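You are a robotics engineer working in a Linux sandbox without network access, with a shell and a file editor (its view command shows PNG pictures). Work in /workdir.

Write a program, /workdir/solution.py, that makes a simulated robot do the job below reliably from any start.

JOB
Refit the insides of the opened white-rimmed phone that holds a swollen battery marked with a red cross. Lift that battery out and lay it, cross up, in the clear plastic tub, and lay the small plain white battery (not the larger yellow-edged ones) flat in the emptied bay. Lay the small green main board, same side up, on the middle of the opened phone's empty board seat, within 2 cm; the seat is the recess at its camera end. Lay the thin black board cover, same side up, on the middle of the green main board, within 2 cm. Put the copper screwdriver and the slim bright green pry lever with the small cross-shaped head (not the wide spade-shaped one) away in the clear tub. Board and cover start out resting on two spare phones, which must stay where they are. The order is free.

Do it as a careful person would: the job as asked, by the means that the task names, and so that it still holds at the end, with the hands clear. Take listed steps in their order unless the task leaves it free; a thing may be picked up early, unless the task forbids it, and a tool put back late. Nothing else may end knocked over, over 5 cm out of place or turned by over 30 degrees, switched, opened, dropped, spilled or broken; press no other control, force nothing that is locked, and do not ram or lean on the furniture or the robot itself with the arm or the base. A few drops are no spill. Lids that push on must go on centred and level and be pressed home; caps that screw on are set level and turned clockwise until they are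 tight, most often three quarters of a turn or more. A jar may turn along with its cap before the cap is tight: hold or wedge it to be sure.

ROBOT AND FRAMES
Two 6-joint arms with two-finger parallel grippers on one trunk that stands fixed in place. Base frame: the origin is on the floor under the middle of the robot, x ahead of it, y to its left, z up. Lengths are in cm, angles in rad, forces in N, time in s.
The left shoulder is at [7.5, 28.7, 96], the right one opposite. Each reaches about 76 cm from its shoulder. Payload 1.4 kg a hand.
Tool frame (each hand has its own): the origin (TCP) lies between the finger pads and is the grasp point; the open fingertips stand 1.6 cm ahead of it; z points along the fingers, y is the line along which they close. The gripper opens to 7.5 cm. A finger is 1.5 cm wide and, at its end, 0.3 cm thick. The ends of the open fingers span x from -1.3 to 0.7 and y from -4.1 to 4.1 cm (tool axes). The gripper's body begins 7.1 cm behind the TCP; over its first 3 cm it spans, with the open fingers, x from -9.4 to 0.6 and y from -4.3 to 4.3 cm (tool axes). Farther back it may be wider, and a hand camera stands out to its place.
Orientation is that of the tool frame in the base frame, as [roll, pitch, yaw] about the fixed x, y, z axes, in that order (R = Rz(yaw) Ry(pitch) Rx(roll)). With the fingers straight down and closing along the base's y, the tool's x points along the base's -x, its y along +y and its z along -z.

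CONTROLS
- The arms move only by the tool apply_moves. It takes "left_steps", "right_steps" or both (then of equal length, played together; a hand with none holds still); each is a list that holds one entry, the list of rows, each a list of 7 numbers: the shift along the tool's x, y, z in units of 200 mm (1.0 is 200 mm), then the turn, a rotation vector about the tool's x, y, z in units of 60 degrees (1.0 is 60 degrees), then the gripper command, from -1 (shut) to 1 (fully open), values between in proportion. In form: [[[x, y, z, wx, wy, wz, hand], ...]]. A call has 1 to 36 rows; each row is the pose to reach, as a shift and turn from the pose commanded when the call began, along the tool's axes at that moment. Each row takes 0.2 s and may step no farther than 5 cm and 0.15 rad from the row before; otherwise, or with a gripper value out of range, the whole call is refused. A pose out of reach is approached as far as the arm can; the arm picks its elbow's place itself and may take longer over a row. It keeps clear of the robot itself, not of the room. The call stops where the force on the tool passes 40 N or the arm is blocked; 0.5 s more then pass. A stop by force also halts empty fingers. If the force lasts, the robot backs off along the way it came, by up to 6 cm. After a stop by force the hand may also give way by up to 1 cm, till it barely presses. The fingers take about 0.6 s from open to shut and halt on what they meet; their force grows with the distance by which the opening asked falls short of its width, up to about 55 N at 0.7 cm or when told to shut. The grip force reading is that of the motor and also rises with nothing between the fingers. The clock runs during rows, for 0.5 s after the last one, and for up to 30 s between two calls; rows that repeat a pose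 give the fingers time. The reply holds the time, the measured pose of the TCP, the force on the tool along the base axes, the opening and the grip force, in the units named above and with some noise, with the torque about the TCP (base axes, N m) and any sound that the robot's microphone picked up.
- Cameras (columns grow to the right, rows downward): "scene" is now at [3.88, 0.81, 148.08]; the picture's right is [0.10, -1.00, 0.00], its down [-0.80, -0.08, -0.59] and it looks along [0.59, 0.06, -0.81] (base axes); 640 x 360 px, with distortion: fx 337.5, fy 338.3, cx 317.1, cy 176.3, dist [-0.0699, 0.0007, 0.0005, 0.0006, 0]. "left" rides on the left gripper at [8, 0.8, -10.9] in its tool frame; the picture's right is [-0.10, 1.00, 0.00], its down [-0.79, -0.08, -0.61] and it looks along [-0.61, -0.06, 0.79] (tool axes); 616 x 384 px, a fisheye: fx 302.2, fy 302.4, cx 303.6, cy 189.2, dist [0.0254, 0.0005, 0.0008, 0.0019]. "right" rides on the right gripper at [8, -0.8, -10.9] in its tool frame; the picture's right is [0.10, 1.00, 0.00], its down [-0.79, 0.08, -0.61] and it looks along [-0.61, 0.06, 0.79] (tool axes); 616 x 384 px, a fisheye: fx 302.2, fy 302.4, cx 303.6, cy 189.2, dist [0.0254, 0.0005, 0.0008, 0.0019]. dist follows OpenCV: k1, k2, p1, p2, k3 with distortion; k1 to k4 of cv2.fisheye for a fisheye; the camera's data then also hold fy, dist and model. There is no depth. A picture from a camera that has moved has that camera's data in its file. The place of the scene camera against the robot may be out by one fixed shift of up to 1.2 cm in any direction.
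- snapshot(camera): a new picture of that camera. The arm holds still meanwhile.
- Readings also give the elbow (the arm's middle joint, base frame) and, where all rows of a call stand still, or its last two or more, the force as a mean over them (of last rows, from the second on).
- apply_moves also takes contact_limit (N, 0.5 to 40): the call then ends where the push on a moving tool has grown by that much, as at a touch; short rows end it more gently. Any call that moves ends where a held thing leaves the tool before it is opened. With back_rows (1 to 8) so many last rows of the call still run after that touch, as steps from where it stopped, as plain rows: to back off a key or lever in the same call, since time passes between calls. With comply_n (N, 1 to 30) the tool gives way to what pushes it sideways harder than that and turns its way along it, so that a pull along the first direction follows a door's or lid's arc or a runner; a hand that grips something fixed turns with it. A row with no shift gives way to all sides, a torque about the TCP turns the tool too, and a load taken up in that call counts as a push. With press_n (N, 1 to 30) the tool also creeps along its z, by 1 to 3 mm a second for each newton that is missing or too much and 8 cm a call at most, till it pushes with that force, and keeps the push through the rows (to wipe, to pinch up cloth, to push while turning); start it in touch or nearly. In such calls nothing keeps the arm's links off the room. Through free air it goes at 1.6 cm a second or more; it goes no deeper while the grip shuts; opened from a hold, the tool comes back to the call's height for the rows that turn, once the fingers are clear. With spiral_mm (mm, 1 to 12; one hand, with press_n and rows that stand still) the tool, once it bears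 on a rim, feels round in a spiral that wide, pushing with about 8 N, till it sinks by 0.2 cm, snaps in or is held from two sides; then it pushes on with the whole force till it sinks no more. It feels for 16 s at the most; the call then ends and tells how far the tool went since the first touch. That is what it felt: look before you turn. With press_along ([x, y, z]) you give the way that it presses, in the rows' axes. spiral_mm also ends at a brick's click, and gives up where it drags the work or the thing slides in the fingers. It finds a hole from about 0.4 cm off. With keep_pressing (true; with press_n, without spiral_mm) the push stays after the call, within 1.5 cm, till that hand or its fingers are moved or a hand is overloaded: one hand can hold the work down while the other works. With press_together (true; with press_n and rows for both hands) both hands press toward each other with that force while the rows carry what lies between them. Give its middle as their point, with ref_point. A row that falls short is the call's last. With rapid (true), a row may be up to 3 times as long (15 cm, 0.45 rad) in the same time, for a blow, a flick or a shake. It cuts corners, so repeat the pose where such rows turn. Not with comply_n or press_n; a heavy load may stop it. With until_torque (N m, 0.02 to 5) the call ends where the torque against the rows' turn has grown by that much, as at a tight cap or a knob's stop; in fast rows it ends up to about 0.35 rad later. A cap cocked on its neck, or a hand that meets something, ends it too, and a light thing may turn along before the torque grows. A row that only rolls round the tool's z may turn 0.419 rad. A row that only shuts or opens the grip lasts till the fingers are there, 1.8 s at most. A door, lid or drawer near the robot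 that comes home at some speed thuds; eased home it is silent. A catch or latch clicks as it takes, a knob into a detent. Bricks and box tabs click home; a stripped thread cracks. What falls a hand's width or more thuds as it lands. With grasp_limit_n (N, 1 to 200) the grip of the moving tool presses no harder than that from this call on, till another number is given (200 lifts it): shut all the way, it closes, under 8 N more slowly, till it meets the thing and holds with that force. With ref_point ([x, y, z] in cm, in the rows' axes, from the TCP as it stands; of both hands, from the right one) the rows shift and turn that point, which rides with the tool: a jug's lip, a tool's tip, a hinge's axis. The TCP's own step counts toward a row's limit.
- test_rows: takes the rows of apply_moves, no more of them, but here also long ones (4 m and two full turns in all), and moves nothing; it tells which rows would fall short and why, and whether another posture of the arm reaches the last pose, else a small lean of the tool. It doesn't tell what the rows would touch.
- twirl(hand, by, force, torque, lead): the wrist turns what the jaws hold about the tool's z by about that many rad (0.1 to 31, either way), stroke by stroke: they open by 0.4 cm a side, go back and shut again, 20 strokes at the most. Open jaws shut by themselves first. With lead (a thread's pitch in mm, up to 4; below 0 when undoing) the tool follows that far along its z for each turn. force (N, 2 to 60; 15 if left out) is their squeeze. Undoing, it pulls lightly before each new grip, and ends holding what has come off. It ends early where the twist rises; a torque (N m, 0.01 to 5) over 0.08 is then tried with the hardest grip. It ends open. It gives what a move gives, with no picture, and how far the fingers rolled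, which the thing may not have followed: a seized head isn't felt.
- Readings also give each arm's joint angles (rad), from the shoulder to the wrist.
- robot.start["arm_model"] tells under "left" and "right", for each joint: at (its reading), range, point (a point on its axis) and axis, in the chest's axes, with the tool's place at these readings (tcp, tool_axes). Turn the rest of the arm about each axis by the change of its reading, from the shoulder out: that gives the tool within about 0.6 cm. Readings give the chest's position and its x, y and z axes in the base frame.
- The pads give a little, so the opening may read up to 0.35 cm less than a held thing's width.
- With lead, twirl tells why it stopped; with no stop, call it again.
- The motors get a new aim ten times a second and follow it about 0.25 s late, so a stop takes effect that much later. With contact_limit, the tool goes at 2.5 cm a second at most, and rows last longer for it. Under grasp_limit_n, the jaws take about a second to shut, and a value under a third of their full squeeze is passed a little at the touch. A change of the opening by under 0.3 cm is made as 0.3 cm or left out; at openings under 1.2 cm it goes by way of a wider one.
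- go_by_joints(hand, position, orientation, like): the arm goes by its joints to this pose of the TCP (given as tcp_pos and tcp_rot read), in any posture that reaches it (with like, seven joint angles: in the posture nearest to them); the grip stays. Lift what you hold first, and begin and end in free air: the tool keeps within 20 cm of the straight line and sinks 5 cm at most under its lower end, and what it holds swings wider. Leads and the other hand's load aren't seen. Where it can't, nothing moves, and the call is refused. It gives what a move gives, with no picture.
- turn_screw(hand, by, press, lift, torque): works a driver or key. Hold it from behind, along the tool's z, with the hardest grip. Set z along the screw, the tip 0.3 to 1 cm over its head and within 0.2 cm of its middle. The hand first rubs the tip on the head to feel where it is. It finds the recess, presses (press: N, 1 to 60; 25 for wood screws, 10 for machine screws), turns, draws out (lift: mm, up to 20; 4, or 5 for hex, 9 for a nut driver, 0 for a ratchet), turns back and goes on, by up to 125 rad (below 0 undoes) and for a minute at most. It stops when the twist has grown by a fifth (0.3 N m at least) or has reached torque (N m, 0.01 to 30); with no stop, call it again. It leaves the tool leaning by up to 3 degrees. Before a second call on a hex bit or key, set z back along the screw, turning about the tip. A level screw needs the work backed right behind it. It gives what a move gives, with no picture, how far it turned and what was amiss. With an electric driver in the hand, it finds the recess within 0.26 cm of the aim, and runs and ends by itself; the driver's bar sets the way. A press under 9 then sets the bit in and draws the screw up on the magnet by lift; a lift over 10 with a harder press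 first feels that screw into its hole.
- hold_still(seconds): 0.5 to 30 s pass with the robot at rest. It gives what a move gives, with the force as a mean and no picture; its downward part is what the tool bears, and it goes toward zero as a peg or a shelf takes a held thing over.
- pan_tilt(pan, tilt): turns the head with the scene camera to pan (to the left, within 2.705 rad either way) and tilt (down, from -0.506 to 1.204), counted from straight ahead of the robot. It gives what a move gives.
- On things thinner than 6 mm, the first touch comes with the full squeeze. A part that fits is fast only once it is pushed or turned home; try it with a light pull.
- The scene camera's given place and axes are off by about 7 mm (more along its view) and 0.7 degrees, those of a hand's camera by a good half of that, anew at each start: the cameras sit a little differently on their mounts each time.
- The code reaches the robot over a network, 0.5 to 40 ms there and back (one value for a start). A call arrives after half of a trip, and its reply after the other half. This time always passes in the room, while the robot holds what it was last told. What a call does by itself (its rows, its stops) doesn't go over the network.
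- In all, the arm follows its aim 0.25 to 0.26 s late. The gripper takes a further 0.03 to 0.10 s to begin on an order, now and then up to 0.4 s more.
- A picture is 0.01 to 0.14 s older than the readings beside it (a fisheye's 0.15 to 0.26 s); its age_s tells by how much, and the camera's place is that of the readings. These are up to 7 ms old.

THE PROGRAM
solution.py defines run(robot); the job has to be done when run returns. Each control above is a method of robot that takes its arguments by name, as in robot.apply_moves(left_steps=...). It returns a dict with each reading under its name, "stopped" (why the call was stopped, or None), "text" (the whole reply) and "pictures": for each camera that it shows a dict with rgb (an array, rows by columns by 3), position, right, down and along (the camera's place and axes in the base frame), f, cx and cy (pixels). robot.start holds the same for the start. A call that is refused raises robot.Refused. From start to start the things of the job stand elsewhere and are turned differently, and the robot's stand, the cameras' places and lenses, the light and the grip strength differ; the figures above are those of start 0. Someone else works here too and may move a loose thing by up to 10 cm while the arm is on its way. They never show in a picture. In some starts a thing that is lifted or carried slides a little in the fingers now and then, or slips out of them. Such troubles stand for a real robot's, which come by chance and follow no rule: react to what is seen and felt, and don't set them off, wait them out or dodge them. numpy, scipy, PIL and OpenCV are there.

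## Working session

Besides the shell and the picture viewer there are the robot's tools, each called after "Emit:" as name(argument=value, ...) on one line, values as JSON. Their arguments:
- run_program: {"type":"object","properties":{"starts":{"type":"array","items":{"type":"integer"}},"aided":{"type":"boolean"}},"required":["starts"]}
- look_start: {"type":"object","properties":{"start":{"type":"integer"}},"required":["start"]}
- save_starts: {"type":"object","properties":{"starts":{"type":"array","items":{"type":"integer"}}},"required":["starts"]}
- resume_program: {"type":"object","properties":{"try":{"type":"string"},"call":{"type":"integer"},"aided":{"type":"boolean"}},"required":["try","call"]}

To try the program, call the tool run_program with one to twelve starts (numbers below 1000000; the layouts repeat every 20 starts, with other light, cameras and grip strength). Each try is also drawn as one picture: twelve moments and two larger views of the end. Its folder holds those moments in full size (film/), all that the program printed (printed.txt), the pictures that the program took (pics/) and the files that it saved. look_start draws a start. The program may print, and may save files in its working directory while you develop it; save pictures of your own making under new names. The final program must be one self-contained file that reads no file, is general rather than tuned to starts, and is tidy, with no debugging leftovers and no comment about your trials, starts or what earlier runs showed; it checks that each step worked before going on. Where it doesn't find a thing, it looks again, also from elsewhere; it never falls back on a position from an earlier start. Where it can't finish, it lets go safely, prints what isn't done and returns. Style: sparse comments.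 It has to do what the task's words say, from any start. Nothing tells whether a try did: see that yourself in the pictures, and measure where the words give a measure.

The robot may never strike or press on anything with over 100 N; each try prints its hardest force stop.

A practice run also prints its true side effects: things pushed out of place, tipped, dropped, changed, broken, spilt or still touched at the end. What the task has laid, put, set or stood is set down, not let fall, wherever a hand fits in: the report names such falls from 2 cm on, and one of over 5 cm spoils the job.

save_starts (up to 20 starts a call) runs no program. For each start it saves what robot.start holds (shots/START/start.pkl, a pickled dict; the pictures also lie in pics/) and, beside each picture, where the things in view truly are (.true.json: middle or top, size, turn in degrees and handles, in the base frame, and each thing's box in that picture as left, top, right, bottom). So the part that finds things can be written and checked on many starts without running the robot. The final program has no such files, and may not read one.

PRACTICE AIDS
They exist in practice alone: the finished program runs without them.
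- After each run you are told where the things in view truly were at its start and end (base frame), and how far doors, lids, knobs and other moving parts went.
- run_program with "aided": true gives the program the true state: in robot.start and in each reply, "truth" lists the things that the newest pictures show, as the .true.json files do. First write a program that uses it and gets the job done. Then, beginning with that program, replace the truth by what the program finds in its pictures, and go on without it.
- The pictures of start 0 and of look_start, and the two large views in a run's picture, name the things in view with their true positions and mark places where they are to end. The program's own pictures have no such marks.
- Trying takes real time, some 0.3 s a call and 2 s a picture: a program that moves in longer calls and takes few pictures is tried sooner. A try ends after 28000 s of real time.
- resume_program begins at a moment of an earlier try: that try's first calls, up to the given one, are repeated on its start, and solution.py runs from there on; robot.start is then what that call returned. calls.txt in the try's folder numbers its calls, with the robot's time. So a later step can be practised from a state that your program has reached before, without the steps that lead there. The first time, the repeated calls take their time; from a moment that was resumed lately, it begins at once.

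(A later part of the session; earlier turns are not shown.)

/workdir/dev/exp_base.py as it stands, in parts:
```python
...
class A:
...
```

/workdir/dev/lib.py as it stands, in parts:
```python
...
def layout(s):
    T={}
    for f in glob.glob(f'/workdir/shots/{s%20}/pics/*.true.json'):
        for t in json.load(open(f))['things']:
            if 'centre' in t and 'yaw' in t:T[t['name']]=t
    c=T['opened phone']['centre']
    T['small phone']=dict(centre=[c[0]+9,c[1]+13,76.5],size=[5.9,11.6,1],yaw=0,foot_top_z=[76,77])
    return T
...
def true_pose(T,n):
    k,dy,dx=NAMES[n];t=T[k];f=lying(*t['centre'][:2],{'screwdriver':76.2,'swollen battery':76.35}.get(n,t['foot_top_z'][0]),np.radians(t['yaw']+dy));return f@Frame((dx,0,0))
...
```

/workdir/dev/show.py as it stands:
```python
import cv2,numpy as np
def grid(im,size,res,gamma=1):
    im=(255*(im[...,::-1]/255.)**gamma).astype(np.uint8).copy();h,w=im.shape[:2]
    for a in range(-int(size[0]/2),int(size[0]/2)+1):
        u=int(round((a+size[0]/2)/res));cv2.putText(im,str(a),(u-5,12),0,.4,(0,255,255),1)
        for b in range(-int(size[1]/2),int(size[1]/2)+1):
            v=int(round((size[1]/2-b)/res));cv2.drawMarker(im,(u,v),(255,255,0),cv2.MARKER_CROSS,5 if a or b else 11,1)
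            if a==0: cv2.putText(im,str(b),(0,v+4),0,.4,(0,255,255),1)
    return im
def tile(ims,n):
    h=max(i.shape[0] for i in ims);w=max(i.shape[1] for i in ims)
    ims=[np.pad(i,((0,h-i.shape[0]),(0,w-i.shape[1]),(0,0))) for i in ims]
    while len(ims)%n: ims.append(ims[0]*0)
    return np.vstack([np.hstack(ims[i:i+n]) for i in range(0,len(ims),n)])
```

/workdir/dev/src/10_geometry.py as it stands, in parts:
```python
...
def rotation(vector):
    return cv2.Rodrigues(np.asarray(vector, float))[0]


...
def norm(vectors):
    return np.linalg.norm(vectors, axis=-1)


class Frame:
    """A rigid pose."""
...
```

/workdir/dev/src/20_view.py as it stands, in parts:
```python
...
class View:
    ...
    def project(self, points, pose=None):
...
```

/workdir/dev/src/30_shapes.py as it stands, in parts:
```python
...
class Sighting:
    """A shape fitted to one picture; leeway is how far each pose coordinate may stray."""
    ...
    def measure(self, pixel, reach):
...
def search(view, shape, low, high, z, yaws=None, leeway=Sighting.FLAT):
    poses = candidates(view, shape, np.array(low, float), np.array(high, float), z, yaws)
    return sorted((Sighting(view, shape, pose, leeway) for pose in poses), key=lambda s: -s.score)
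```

View /workdir/pics/m.png

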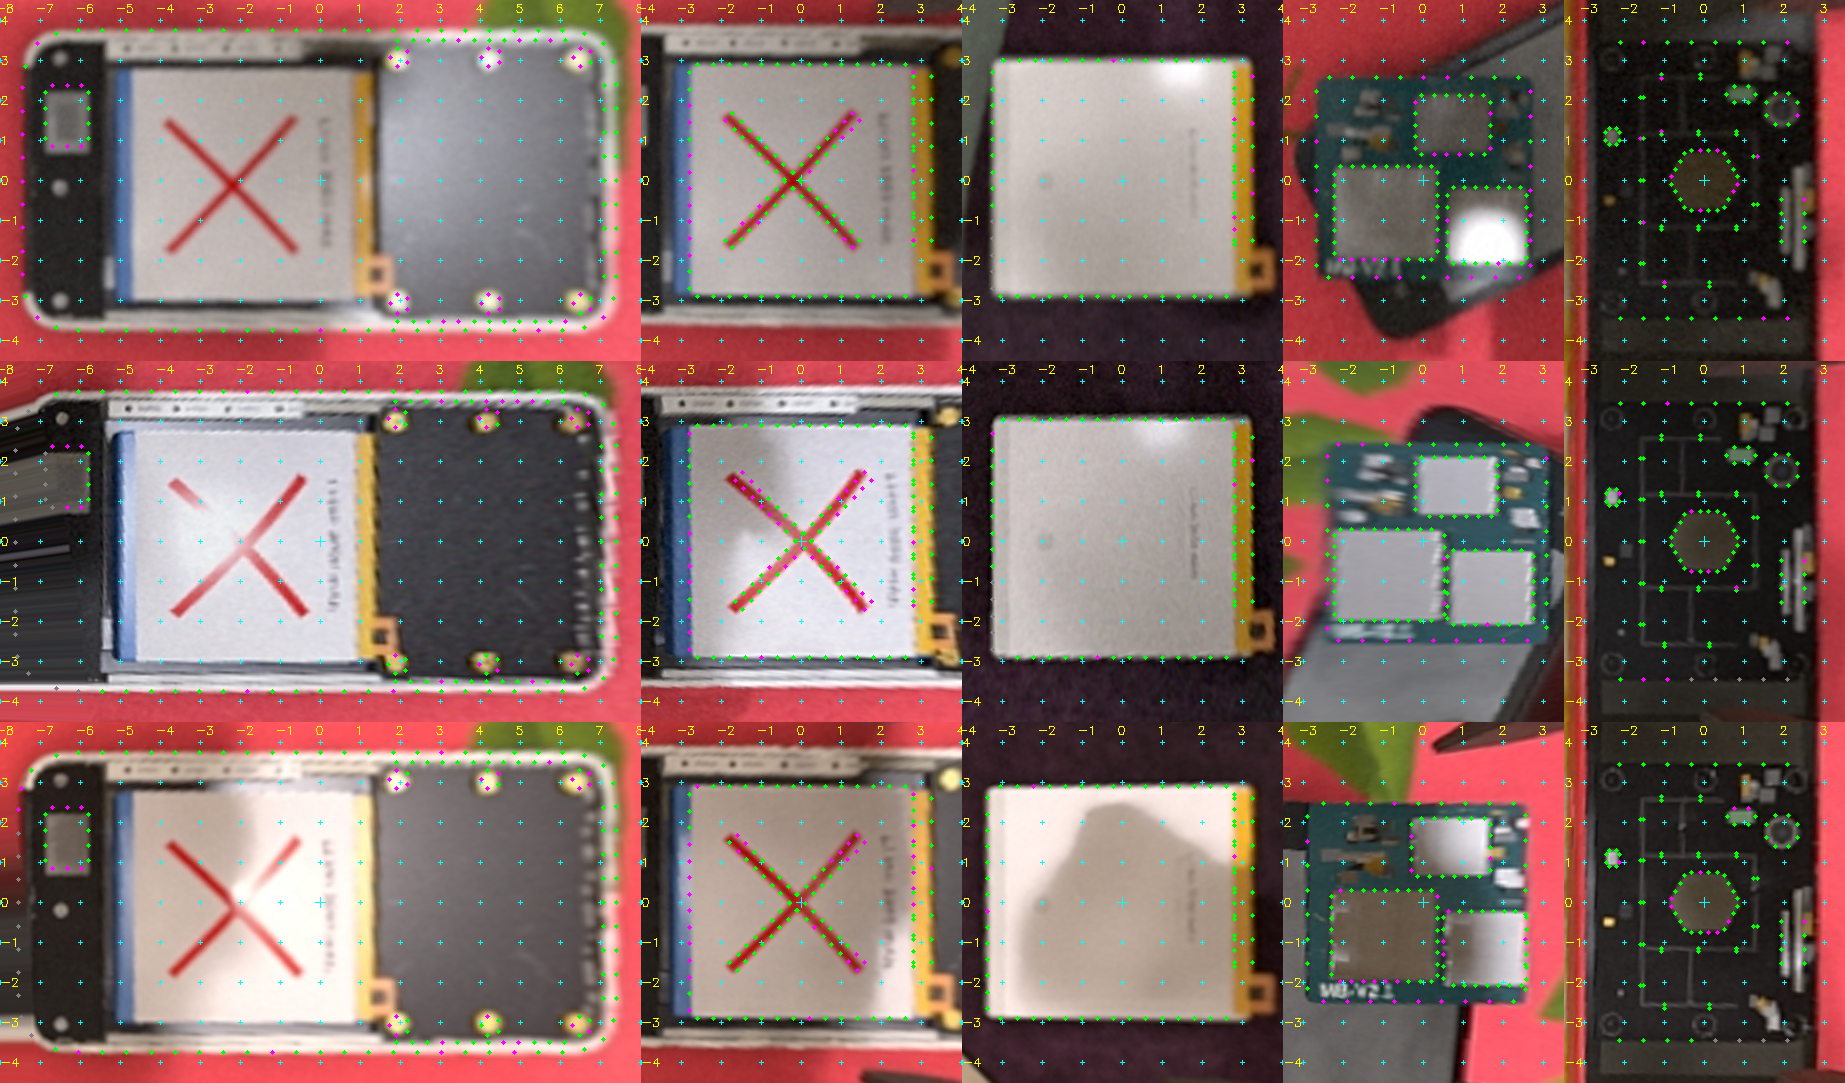

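```bash
cd /workdir && cat >> dev/lib.py <<'E'
def segments(sh):
    key=np.c_[sh.out[:,:2].round(2),sh.channel,sh.sign,(sh.points*sh.out).sum(1).round(2),sh.points[:,2]]
    return np.r_[0,np.cumsum(abs(np.diff(key,axis=0)).max(1)>1e-3)]
def regress(sights,minn=1):
    sh=sights[0].shape;seg=segments(sh);rows=[]
    for s in sights:
        v=s.view;px=norm(s.pose.p-v.pose.p)/v.focal[0]
        P,ac,off,st,shown=s.measure(px,3.5);out=sh.out@s.pose.R.T;u=v.project(P)
        a=((v.project(P+1e-3*out)-u)*ac).sum(1)*1e3;b=((v.project(P+1e-3*s.pose.R[:,2])-u)*ac).sum(1)*1e3
        wall=(((v.pose.p-P)*out).sum(1)>0)&(sh.foot!=sh.points[:,2])
        rows.append(np.c_[seg,a,b*~wall,b*wall,off,st*shown])
    R=np.vstack(rows);o=[]
    for k in range(seg.max()+1):
        r=R[R[:,0]==k];x=np.zeros(3);m=seg==k
        if m.sum()<minn:continue
        for _ in range(8):
            w=r[:,5]/(1+(r[:,4]-r[:,1:4]@x)**2)/m.sum();x=np.linalg.solve((r[:,1:4].T*w)@r[:,1:4]+np.diag([1,8,8]),(r[:,1:4].T*w)@r[:,4])
        o.append('c%d%+d(%.2f %.2f %.2f)n(%.1f %.1f): d%+.2f z%+.2f f%+.2f s%.1f'%(sh.channel[m][0],sh.sign[m][0],*sh.points[m].mean(0),*sh.out[m][0,:2],*x,r[:,5].mean()))
    for i in range(0,len(o),3):print('  '+' | '.join(o[i:i+3]))
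E
cat > /tmp/b.py <<'E'
import sys;sys.path.insert(0,'dev')
from lib import *
pics={'phone':(1,2,3,5,10,12,13,16,17,18,19,20,21),'swollen battery':(1,2,3,5,10,12,17,20,21),'white battery':(14,15),'main board':(17,18,19,20,21,2),'board cover':(17,20,21,2,3),'pry lever':(10,12,13),'tub':(1,16,10,11,12,13,2)}
S={n:[] for n in pics}
for s in(1,0,6):
    V=pickle.load(open(f'runs/005_start{s}/v.pkl','rb'));T=layout(s);A=[];B=[]
    for n,i in(('swollen battery',2),('main board',18),('board cover',20),('pry lever',12),('tub',1),('board cover',17),('main board',17),('pry lever',10)):
        tp=true_pose(T,n);x=search(V[i],SHAPES[n],tp.p[:2]-4,tp.p[:2]+4,tp.p[2])[0];A.append(complex(*x.pose.p[:2]));B.append(complex(*tp.p[:2]))
    c=np.polyfit(A,B,1);print(s,'scale',abs(c[0]),abs(np.polyval(c,A)-B))
    for v in V:
        w=np.polyval(c,complex(*v.pose.p[:2]));v.pose=Frame((w.real,w.imag,76+(v.pose.p[2]-76)*abs(c[0])),rotation(UP*np.angle(c[0]))@v.pose.R)
    pickle.dump(V,open(f'runs/005_start{s}/vt.pkl','wb'))
    for n in pics:
        for i in pics[n]:
            x=Sighting(V[i],SHAPES[n],true_pose(T,n),Sighting.LOOSE if n=='white battery' else (.02,.02,1e-4,1e-5,1e-5,.003))
            if x.seen>.5:S[n].append(x)
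for n in pics: print(n,np.array([x.score for x in S[n]]));regress(S[n],2)
E
python3 /tmp/b.py
```

```text
1 scale 0.9813993426912401 [0.06 0.02 0.06 0.02 0.1  0.05 0.01 0.16]
0 scale 1.008862960033779 [0.02 0.1  0.03 0.03 0.11 0.03 0.03 0.08]
6 scale 0.9964227145100246 [0.04 0.01 0.03 0.04 0.04 0.   0.03 0.09]
phone [0.42 0.57 0.58 0.58 0.46 0.58 0.55 0.61 0.69 0.61 0.51 0.58 0.61 0.52 0.53 0.68 0.62 0.56 0.61 0.6  0.51 0.49]
  c0+1(-0.00 3.75 0.70)n(0.0 1.0): d-0.02 z+0.10 f+0.35 s0.6 | c0+1(-7.40 0.00 0.70)n(-1.0 0.0): d-0.22 z+0.00 f-0.45 s0.3 | c0+1(0.00 -3.75 0.70)n(0.0 -1.0): d-0.01 z+0.03 f+0.09 s0.7
  c0+1(7.40 -0.00 0.70)n(1.0 0.0): d+0.00 z+0.07 f+0.00 s0.6 | c0-1(4.10 -3.53 0.60)n(0.0 -1.0): d-0.04 z+0.09 f+0.00 s0.8 | c0-1(4.10 3.53 0.60)n(0.0 1.0): d+0.01 z+0.06 f+0.00 s0.6
  c0-1(7.18 -0.00 0.60)n(1.0 0.0): d-0.04 z+0.11 f+0.00 s0.6 | c0+1(-6.34 0.85 0.72)n(0.0 -1.0): d+0.13 z-0.04 f+0.00 s0.6 | c0+1(-5.80 1.61 0.72)n(1.0 0.0): d+0.04 z-0.09 f+0.00 s0.8
  c0+1(-6.34 2.38 0.72)n(0.0 1.0): d-0.14 z-0.04 f+0.00 s0.6 | c0+1(-6.88 1.61 0.72)n(-1.0 0.0): d-0.04 z-0.07 f+0.00 s0.8
swollen battery [0.53 0.68 0.68 0.61 0.56 0.58 0.62 0.62 0.69 0.58 0.65 0.61 0.65 0.67 0.62 0.65 0.63 0.67 0.61 0.65 0.76 0.73 0.73]
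  c0+1(-0.00 2.90 0.42)n(0.0 1.0): d+0.00 z+0.02 f+0.34 s0.8 | c0+1(0.00 -2.90 0.42)n(0.0 -1.0): d-0.04 z+0.03 f+0.37 s0.8 | c0+1(2.80 0.55 0.42)n(1.0 0.0): d-0.06 z+0.03 f+0.00 s0.7
  c2+1(3.02 0.55 0.42)n(1.0 0.0): d-0.00 z+0.00 f+0.00 s0.7 | c2+1(3.02 0.55 0.42)n(-1.0 0.0): d-0.01 z+0.01 f+0.00 s0.7 | c1+1(-2.80 -0.00 0.42)n(-1.0 0.0): d-0.01 z+0.02 f+0.00 s0.5
  c1+1(-0.40 0.00 0.82)n(0.7 -0.7): d+0.01 z-0.01 f+0.00 s0.8 | c1+1(-0.40 0.00 0.82)n(-0.7 0.7): d+0.01 z-0.04 f+0.00 s0.8 | c1+1(-0.40 0.00 0.82)n(-0.7 -0.7): d+0.04 z-0.02 f+0.00 s0.8
  c1+1(-0.40 0.00 0.82)n(0.7 0.7): d-0.01 z-0.02 f+0.00 s0.8
white battery [0.64 0.66 0.88 0.92 0.9  0.88]
  c0+1(-0.22 2.90 0.40)n(0.0 1.0): d+0.00 z-0.00 f+0.01 s0.8 | c0+1(-0.22 -2.90 0.40)n(0.0 -1.0): d+0.01 z-0.01 f+0.00 s0.9 | c0+1(2.80 0.55 0.40)n(1.0 0.0): d-0.02 z+0.00 f+0.00 s0.8
  c2+1(3.02 0.55 0.40)n(1.0 0.0): d-0.01 z+0.02 f+0.00 s0.9 | c2+1(3.02 0.55 0.40)n(-1.0 0.0): d-0.01 z+0.01 f+0.00 s0.8 | c0+1(-3.24 -0.00 0.40)n(-1.0 0.0): d-0.00 z+0.01 f+0.01 s0.6
main board [0.7  0.62 0.57 0.7  0.78 0.64 0.6  0.77 0.72 0.75 0.65]
  c1-1(-0.00 -2.50 0.10)n(0.0 -1.0): d+0.00 z+0.01 f+0.00 s0.5 | c1-1(2.70 0.00 0.10)n(1.0 0.0): d+0.01 z-0.04 f+0.08 s0.4 | c1-1(0.00 2.50 0.10)n(0.0 1.0): d-0.03 z+0.05 f-0.04 s0.6
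  c1-1(-2.70 0.00 0.10)n(-1.0 0.0): d-0.04 z+0.00 f+0.02 s0.5 | c0+1(-0.94 -1.97 0.20)n(0.0 -1.0): d-0.05 z-0.05 f-0.01 s0.7 | c0+1(0.34 -0.83 0.20)n(1.0 0.0): d-0.01 z-0.02 f+0.06 s0.9
  c0+1(-0.94 0.30 0.20)n(0.0 1.0): d-0.01 z-0.03 f-0.00 s0.8 | c0+1(-2.22 -0.83 0.20)n(-1.0 0.0): d-0.04 z+0.00 f+0.01 s0.8 | c0+1(1.59 -2.08 0.20)n(0.0 -1.0): d-0.06 z-0.04 f-0.00 s0.8
  c0+1(2.58 -1.15 0.20)n(1.0 0.0): d-0.03 z-0.04 f+0.07 s0.8 | c0+1(1.59 -0.22 0.20)n(0.0 1.0): d+0.02 z-0.01 f+0.00 s0.8 | c0+1(0.60 -1.15 0.20)n(-1.0 0.0): d-0.02 z-0.00 f+0.01 s0.9
  c0+1(0.73 0.66 0.20)n(0.0 -1.0): d-0.05 z-0.01 f-0.02 s0.8 | c0+1(1.67 1.38 0.20)n(1.0 0.0): d-0.05 z-0.03 f+0.07 s0.8 | c0+1(0.73 2.10 0.20)n(0.0 1.0): d-0.01 z-0.01 f-0.02 s0.8
  c0+1(-0.20 1.38 0.20)n(-1.0 0.0): d-0.01 z+0.01 f+0.02 s0.8
board cover [0.78 0.77 0.71 0.65 0.65 0.8  0.81 0.78 0.81 0.78 0.85 0.81 0.75 0.72 0.75]
  c0+1(0.66 0.38 0.13)n(0.9 0.5): d+0.03 z+0.03 f+0.00 s0.9 | c0+1(0.00 0.76 0.13)n(0.0 1.0): d-0.04 z+0.05 f+0.00 s0.9 | c0+1(-0.66 0.38 0.13)n(-0.9 0.5): d+0.02 z+0.03 f+0.00 s1.0
  c0+1(-0.66 -0.38 0.13)n(-0.9 -0.5): d+0.01 z+0.03 f+0.00 s1.0 | c0+1(-0.00 -0.76 0.13)n(-0.0 -1.0): d-0.06 z+0.02 f+0.00 s0.9 | c0+1(0.66 -0.38 0.13)n(0.9 -0.5): d+0.03 z-0.00 f+0.00 s0.9
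  c0-1(0.00 3.45 0.10)n(0.0 1.0): d+0.04 z+0.06 f+0.00 s0.8 | c0-1(0.00 -3.45 0.10)n(0.0 -1.0): d+0.03 z+0.01 f+0.04 s0.7 | c0+1(-0.14 -1.18 0.12)n(0.0 -1.0): d-0.01 z+0.05 f+0.00 s0.8
  c0+1(1.28 0.00 0.12)n(1.0 0.0): d+0.00 z+0.03 f+0.00 s0.9 | c0+1(-0.14 1.18 0.12)n(0.0 1.0): d-0.00 z+0.08 f+0.00 s0.8 | c0+1(-0.14 1.18 0.12)n(0.0 -1.0): d+0.02 z+0.04 f+0.00 s0.8
  c0+1(1.28 -0.00 0.12)n(-1.0 0.0): d+0.02 z+0.01 f+0.00 s0.8 | c0+1(-0.14 -1.18 0.12)n(0.0 1.0): d+0.04 z+0.08 f+0.00 s0.8 | c0+1(-0.57 2.60 0.12)n(0.0 1.0): d-0.03 z+0.13 f+0.00 s0.8
  c0+1(-1.55 0.00 0.12)n(-1.0 0.0): d-0.01 z+0.00 f+0.00 s0.8 | c0+1(-0.43 -2.60 0.12)n(0.0 -1.0): d-0.03 z+0.05 f+0.00 s0.8 | c0+1(-0.43 -2.60 0.12)n(0.0 1.0): d+0.06 z+0.07 f+0.00 s0.9
  c0+1(-1.55 0.00 0.12)n(1.0 0.0): d+0.04 z-0.04 f+0.00 s0.8 | c0+1(-0.57 2.60 0.12)n(0.0 -1.0): d+0.03 z+0.03 f+0.00 s0.8 | c0+1(2.20 -1.00 0.15)n(1.0 0.0): d+0.01 z-0.08 f+0.00 s0.8
  c0+1(2.20 -1.00 0.15)n(-1.0 0.0): d+0.01 z+0.02 f+0.00 s1.0 | c0+1(-2.30 0.90 0.15)n(0.0 -1.0): d-0.02 z-0.02 f+0.00 s0.9 | c0+1(-2.13 1.10 0.15)n(1.0 0.0): d+0.02 z-0.11 f+0.00 s0.9
  c0+1(-2.30 1.30 0.15)n(0.0 1.0): d-0.01 z+0.03 f+0.00 s0.9 | c0+1(-2.47 1.10 0.15)n(-1.0 0.0): d-0.03 z-0.01 f+0.00 s0.9 | c0+1(0.91 1.95 0.15)n(0.0 -1.0): d-0.04 z-0.00 f+0.00 s1.0
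  c0+1(0.91 2.36 0.15)n(0.0 1.0): d-0.03 z+0.03 f+0.00 s0.9
pry lever [0.58 0.71 0.74 0.57 0.76 0.75 0.61 0.69 0.7 ]
  c1-1(4.65 0.20 0.30)n(0.6 0.8): d+0.01 z+0.11 f+0.01 s0.8 | c1-1(4.28 0.70 0.30)n(0.9 0.4): d-0.02 z+0.16 f+0.02 s0.9 | c1-1(3.83 0.93 0.30)n(-0.2 1.0): d+0.02 z-0.03 f+0.00 s0.8
  c1-1(-0.80 0.35 0.30)n(0.0 1.0): d-0.02 z-0.13 f+0.00 s0.8 | c1-1(-4.90 0.00 0.30)n(-1.0 0.0): d+0.02 z-0.06 f+0.00 s0.3 | c1-1(-0.80 -0.35 0.30)n(0.0 -1.0): d-0.01 z+0.00 f-0.01 s0.8
  c1-1(3.83 -0.93 0.30)n(-0.2 -1.0): d+0.01 z+0.03 f+0.28 s0.9 | c1-1(4.28 -0.70 0.30)n(0.9 -0.4): d-0.00 z+0.10 f+0.10 s0.8 | c1-1(4.65 -0.20 0.30)n(0.6 -0.8): d+0.03 z+0.03 f+0.15 s0.8
tub [0.43 0.32 0.52 0.79 0.51 0.66 0.68 0.53 0.57]
  c0+1(0.00 6.00 4.00)n(0.0 1.0): d+0.01 z-0.04 f+0.00 s0.5 | c0+1(-8.50 0.00 4.00)n(-1.0 0.0): d+0.06 z-0.08 f+0.00 s0.7 | c0+1(0.00 -6.00 4.00)n(0.0 -1.0): d+0.03 z-0.00 f+0.00 s0.7
  c0+1(8.50 -0.00 4.00)n(1.0 0.0): d-0.00 z-0.02 f+0.00 s0.7 | c0+1(8.50 0.00 4.00)n(-1.0 0.0): d+0.07 z-0.12 f+0.00 s0.5 | c0+1(0.00 -6.00 4.00)n(0.0 1.0): d+0.08 z-0.07 f+0.00 s0.7
  c0+1(-8.50 -0.00 4.00)n(1.0 0.0): d+0.05 z-0.08 f+0.00 s0.6 | c0+1(0.00 6.00 4.00)n(0.0 -1.0): d+0.11 z-0.08 f+0.00 s0.5
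```

```bash
cd /workdir; ls -la . dev dev/src runs; cat dev/src/10_geometry.py; cat dev/src/20_view.py
```

```text
.:
total 36
drwxr-xr-x  7 agent agent 4096 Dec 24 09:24 .
drwxr-xr-x 22 root  root  4096 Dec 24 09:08 ..
drwxr-xr-x  3 agent agent 4096 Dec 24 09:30 dev
drwxr-xr-x  2 agent agent 4096 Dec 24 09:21 pics
drwxr-xr-x 11 agent agent 4096 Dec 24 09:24 runs
drwxr-xr-x 22 agent agent 4096 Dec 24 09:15 shots
-rw-r--r--  1 agent agent 4853 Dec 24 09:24 solution.py
drwxr-xr-x  3 agent agent 4096 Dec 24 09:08 start0

dev:
total 13212
drwxr-xr-x 3 agent agent     4096 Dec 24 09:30 .
drwxr-xr-x 7 agent agent     4096 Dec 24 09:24 ..
-rw-r--r-- 1 agent agent     4414 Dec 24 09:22 ba0.py
-rw-r--r-- 1 agent agent     4383 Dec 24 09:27 ba1.py
-rw-r--r-- 1 agent agent     1599 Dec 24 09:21 cam0.py
-rw-r--r-- 1 agent agent     1565 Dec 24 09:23 exp_base.py
-rw-r--r-- 1 agent agent     1257 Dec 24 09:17 kin.py
-rw-r--r-- 1 agent agent     3426 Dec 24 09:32 lib.py
-rw-r--r-- 1 agent agent      819 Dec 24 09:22 show.py
drwxr-xr-x 2 agent agent     4096 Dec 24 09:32 src
-rw-r--r-- 1 agent agent      839 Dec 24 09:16 tab.py
-rw-r--r-- 1 agent agent 13475208 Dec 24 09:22 v8.pkl

dev/src:
total 40
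drwxr-xr-x 2 agent agent  4096 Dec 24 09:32 .
drwxr-xr-x 3 agent agent  4096 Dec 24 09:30 ..
-rw-r--r-- 1 agent agent  2043 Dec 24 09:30 10_geometry.py
-rw-r--r-- 1 agent agent  9027 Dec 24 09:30 20_view.py
-rw-r--r-- 1 agent agent 14676 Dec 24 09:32 30_shapes.py

runs:
total 44
drwxr-xr-x 11 agent agent 4096 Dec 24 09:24 .
drwxr-xr-x  7 agent agent 4096 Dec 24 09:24 ..
drwxr-xr-x  3 agent agent 4096 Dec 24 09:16 002_start1
drwxr-xr-x  4 agent agent 4096 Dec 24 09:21 003_start8
drwxr-xr-x  4 agent agent 4096 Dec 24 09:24 004_start0
drwxr-xr-x  4 agent agent 4096 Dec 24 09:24 004_start1
drwxr-xr-x  4 agent agent 4096 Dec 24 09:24 004_start19
drwxr-xr-x  4 agent agent 4096 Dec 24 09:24 004_start6
drwxr-xr-x  4 agent agent 4096 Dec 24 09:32 005_start0
drwxr-xr-x  4 agent agent 4096 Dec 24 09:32 005_start1
drwxr-xr-x  4 agent agent 4096 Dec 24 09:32 005_start6
"""Refit an opened phone: swap its battery, lay in board and cover, stow two tools.

Lengths are in cm, angles in rad, forces in N.
"""
import numpy as np
import cv2
from scipy.spatial.transform import Rotation

TABLE = 76.0
UP = np.array([0.0, 0.0, 1.0])
SIDE = {"left": 1, "right": -1}
FULL_GAP = 7.5
# Midway between the two fingertip corners that face the hand camera (tool frame).
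TIP = np.array([0.6, 0.0, 1.6])


class Failed(Exception):
    """A step did not work."""


# ---------------------------------------------------------------- geometry

def rotation(vector):
    return cv2.Rodrigues(np.asarray(vector, float))[0]


def rotvec(matrix):
    return Rotation.from_matrix(matrix).as_rotvec()


def wrap(angle, period=2 * np.pi):
    return (angle + period / 2) % period - period / 2


def norm(vectors):
    return np.linalg.norm(vectors, axis=-1)


class Frame:
    """A rigid pose."""

    def __init__(self, p=(0, 0, 0), R=None):
        self.p = np.array(p, float)
        self.R = np.eye(3) if R is None else R

    def __matmul__(self, other):
        return Frame(self(other.p), self.R @ other.R)

    def __call__(self, points):
        return np.asarray(points, float) @ self.R.T + self.p

    def inverse(self):
        return Frame(-self.p @ self.R, self.R.T)

    def shifted(self, shift):
        return Frame(self.p + shift, self.R)

    def nudged(self, step):
        return Frame(self.p + step[:3], rotation(step[3:]) @ self.R)

    def step_to(self, other):
        return np.r_[other.p - self.p, rotvec(other.R @ self.R.T)]

    @property
    def yaw(self):
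        return np.arctan2(self.R[1, 0] - self.R[0, 1], self.R[0, 0] + self.R[1, 1])

    @property
    def tilt(self):
        return np.arccos(np.clip(self.R[2, 2], -1, 1))


def lying(x, y, z, yaw=0.0):
    return Frame((x, y, z), rotation(UP * yaw))


def pointing(p, yaw, lean):
    """The hand with its fingers down, leaning away from its camera."""
    return Frame(p, rotation(UP * yaw) @ rotation((0, -lean, 0)) @ np.diag([-1.0, 1.0, -1.0]))


# ---------------------------------------------------------------- pictures

def blur(image, sigma):
    return cv2.GaussianBlur(image, (0, 0), sigma)


def sample(image, pixels, how=cv2.INTER_LINEAR):
    if pixels.ndim == 2:
        return sample(image, pixels[None], how)[0]
    return cv2.remap(image, pixels.astype(np.float32), None, how, borderMode=cv2.BORDER_REPLICATE)


class View:
    """A picture with its lens, the pose of its camera and the pixels that nothing hides."""

    def __init__(self, picture):
        self.rgb = np.asarray(picture["rgb"], np.float32)
        u, _, v = np.linalg.svd(np.column_stack([picture[k] for k in ("right", "down", "along")]))
        self.given = self.pose = Frame(picture["position"], u @ v)
        self.focal = np.array([picture["f"], picture.get("fy", picture["f"])])
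        self.centre = np.array([picture["cx"], picture["cy"]])
        self.dist = np.asarray(picture.get("dist", np.zeros(5)), float)
        self.fisheye = picture.get("model") == "fisheye"
        rows, cols = self.rgb.shape[:2]
        self.clear = np.zeros((rows, cols), np.uint8)
        self.clear[3:-3, 3:-3] = 1
        if self.fisheye:
            v, u = np.mgrid[:rows, :cols]
            self.clear[np.hypot(u - cols / 2, v - rows / 2) > 0.545 * cols] = 0

    def project(self, points, pose=None):
        pose = pose or self.pose
        x, y, z = np.moveaxis((points - pose.p) @ pose.R, -1, 0)
        z, k = np.maximum(z, 1e-3), self.dist
        if self.fisheye:
            r = np.hypot(x, y) + 1e-9
            t = np.arctan2(r, z)
            s = t * t
            gain = t * (1 + s * (k[0] + s * (k[1] + s * (k[2] + s * k[3])))) / r
            x, y = x * gain, y * gain
        else:
            x, y = x / z, y / z
            s = np.minimum(x * x + y * y, 3.0)
            gain = 1 + s * (k[0] + s * (k[1] + s * k[4]))
            x, y = (x * gain + 2 * k[2] * x * y + k[3] * (s + 2 * x * x),
                    y * gain + 2 * k[3] * x * y + k[2] * (s + 2 * y * y))
        return np.stack([x, y], -1) * self.focal + self.centre

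    def shows(self, pixels):
        return sample(self.clear, pixels, cv2.INTER_NEAREST) > 0

    def outline(self, points, pose=None):
        pixels = np.clip(self.project(points, pose), -2000, 2000)
        return cv2.convexHull(np.round(pixels).astype(np.int32))

    def without(self, solids, margin, pose=None):
        """The same view with what lies behind these convex solids counted as hidden."""
        view = object.__new__(View)
        view.__dict__.update(self.__dict__, clear=self.clear.copy())
        for points in solids:
            outline = self.outline(points, pose)
            cv2.fillConvexPoly(view.clear, outline, 0)
            cv2.polylines(view.clear, [outline], True, 0, 2 * margin + 1)
        return view


def plane_grid(low, high, cell, z):
    x, y = np.meshgrid(np.arange(low[0], high[0], cell), np.arange(low[1], high[1], cell), indexing="ij")
    return np.stack([x, y, np.full_like(x, z)], -1)


def ground_shift(points, camera, slope):
    """How a small camera motion moves what it sees on the table, measured along slope."""
    ray = points - camera.p
    pull = np.c_[slope, -(slope * ray[:, :2]).sum(1) / ray[:, 2]]
    return np.c_[pull, np.cross(ray, pull)]


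class Cloth:
    """Finds the true pose of a hand camera by matching the table's pattern with the scene picture."""

    def __init__(self, view, middle):
        self.view = view
        self.low, self.high = middle[:2] + (-12.5, -50), middle[:2] + (21, 52)

    @staticmethod
    def colours(view, pose, grid, cell):
        pixels = view.project(grid, pose)
        spread = 0.35 * cell * view.focal[0] / (pose.p[2] - TABLE) / 1.6
        return sample(blur(view.rgb, max(spread, 0.3)), pixels), view.shows(pixels)

    @staticmethod
    def pattern(rgb, mask, soft):
        """Band-passed hue, which shadows hardly change."""
        weight = mask.astype(np.float32)[..., None]

        def smooth(image, sigma):
            return blur(image * weight, sigma) / (blur(weight, sigma)[..., None] + 1e-4)

        r, g, b = cv2.split(smooth(rgb, soft))
        total = r + g + b + 40
        hue = cv2.merge([(r - g) / total, (g - b) / total, 30 / total])
        return hue - smooth(hue, 4.0)

    def window(self, pose, cell):
        reach = min(2.3 * (pose.p[2] - TABLE) + 6, 45)
        low, high = np.maximum(self.low, pose.p[:2] - reach), np.minimum(self.high, pose.p[:2] + reach)
        grid = plane_grid(low, np.maximum(high, low + 10), cell, TABLE)
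        return grid, norm(grid[..., :2] - pose.p[:2]) < reach

    def rough_shift(self, view, pose, reach):
        cell = 0.4
        grid, near = self.window(pose, cell)
        patterns = []
        for source, camera in ((view, pose), (self.view, self.view.pose)):
            rgb, mask = self.colours(source, camera, grid, cell)
            patterns.append(np.tanh(self.pattern(rgb, mask & near, 1.2) * 10) * (mask & near)[..., None])
        n = int(reach / cell)
        score = cv2.matchTemplate(np.pad(patterns[1], ((n, n), (n, n), (0, 0))), patterns[0], cv2.TM_CCORR)
        return pose.shifted(np.r_[(np.array(np.unravel_index(score.argmax(), score.shape)) - n) * cell, 0])

    def equations(self, view, pose, cell):
        """Normal equations in the steps of the hand and scene cameras, and how alike the two pictures are."""
        grid, near = self.window(pose, cell)
        seen, mask = self.colours(view, pose, grid, cell)
        known, known_mask = self.colours(self.view, self.view.pose, grid, cell)
        mask &= known_mask & near
        seen, known = self.pattern(seen, mask, np.hypot(1.1, 0.17 / cell)), self.pattern(known, mask, 1.1)
        inner = cv2.erode(mask.astype(np.uint8), np.ones((3, 3))) > 0
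        power = [blur((a * b).sum(-1) * inner, 4.0) + 1e-6 for a, b in ((seen, seen), (known, known), (seen, known))]
        alike = power[2] / np.sqrt(power[0] * power[1])
        seen = seen * np.clip(np.sqrt(power[1] / power[0]), 0.6, 1.6)[..., None]
        slope = np.stack(np.gradient((seen + known) / (2 * cell), axis=(0, 1)), -1)
        i, j, c = np.nonzero(inner[..., None] & (norm(slope) * cell > 0.012))
        if len(i) < 30:
            return np.zeros((12, 12)), np.zeros(12), 0.0
        error, slope, points = (seen - known)[i, j, c], slope[i, j, c], grid[i, j]
        noise = max(1.5 * np.median(abs(error)), 0.008)
        footprint = norm(points - pose.p) ** 2 / (pose.p[2] - TABLE) / view.focal[0]
        weight = np.clip(alike[i, j], 0.1, 1) ** 2 / (1 + (error / (2.5 * noise)) ** 2)
        weight /= 25 * noise ** 2 * (1 + (footprint / 0.3) ** 2)
        J = np.c_[ground_shift(points, pose, slope), -ground_shift(points, self.view.pose, slope)]
        return (J.T * weight) @ J, (J.T * weight) @ error, float(np.median(alike[i, j]))

    def locate(self, view, solids, guess, doubt):
        """Sets the view's pose and what is known of it, starting from a guess with covariance doubt."""
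        prior = np.linalg.inv(doubt)
        view.pose, view.certainty, view.alike = guess, np.zeros((6, 6)), 0.0
        for reach in (0, 6.0):
            pose = self.rough_shift(view, guess, reach) if reach else guess
            for cell, rounds in ((0.6, 6), (0.33, 5), (0.18, 4)):
                bare = view.without(solids, 3, pose)
                for _ in range(rounds):
                    H, b, alike = self.equations(bare, pose, cell)
                    step = np.linalg.solve(H[:6, :6] + prior, b[:6] + prior @ pose.step_to(guess))
                    pose = pose.nudged(step)
                    if norm(step[:3]) < 0.08 * cell:
                        break
            if alike > max(view.alike, 0.85):
                view.pose, view.certainty, view.alike = pose, H[:6, :6], alike
            if view.alike > 0.95:
                break
        view.doubt = np.linalg.inv(view.certainty + prior)

    def level(self, views, solids):
        """Corrects the tilt of the scene camera so that all pictures agree on a flat table."""
        middle = Frame(np.r_[(self.low + self.high) / 2, TABLE])
        for _ in range(3):
            scene = self.view.pose
            swing = np.array([np.r_[np.cross(axis, scene.p - middle.p), axis] for axis in np.eye(3)[:2]]).T
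            A, parts = np.eye(2) / 0.01 ** 2, []
            rhs = A @ scene.step_to(self.view.given)[3:5]
            for view in views:
                H, b, _ = self.equations(view.without(solids, 3), view.pose, 0.18)
                own, link = np.linalg.inv(H[:6, :6] + np.diag([1, 1, 1, 400, 400, 400])), H[:6, 6:] @ swing
                A += swing.T @ H[6:, 6:] @ swing - link.T @ own @ link
                rhs += swing.T @ b[6:] - link.T @ own @ b[:6]
                parts.append((own @ b[:6], own @ link))
            tilt = np.linalg.solve(A, rhs)
            self.view.pose = scene.nudged(swing @ tilt)
            for view, (free, tied) in zip(views, parts):
                view.pose = view.pose.nudged(free - tied @ tilt)
```

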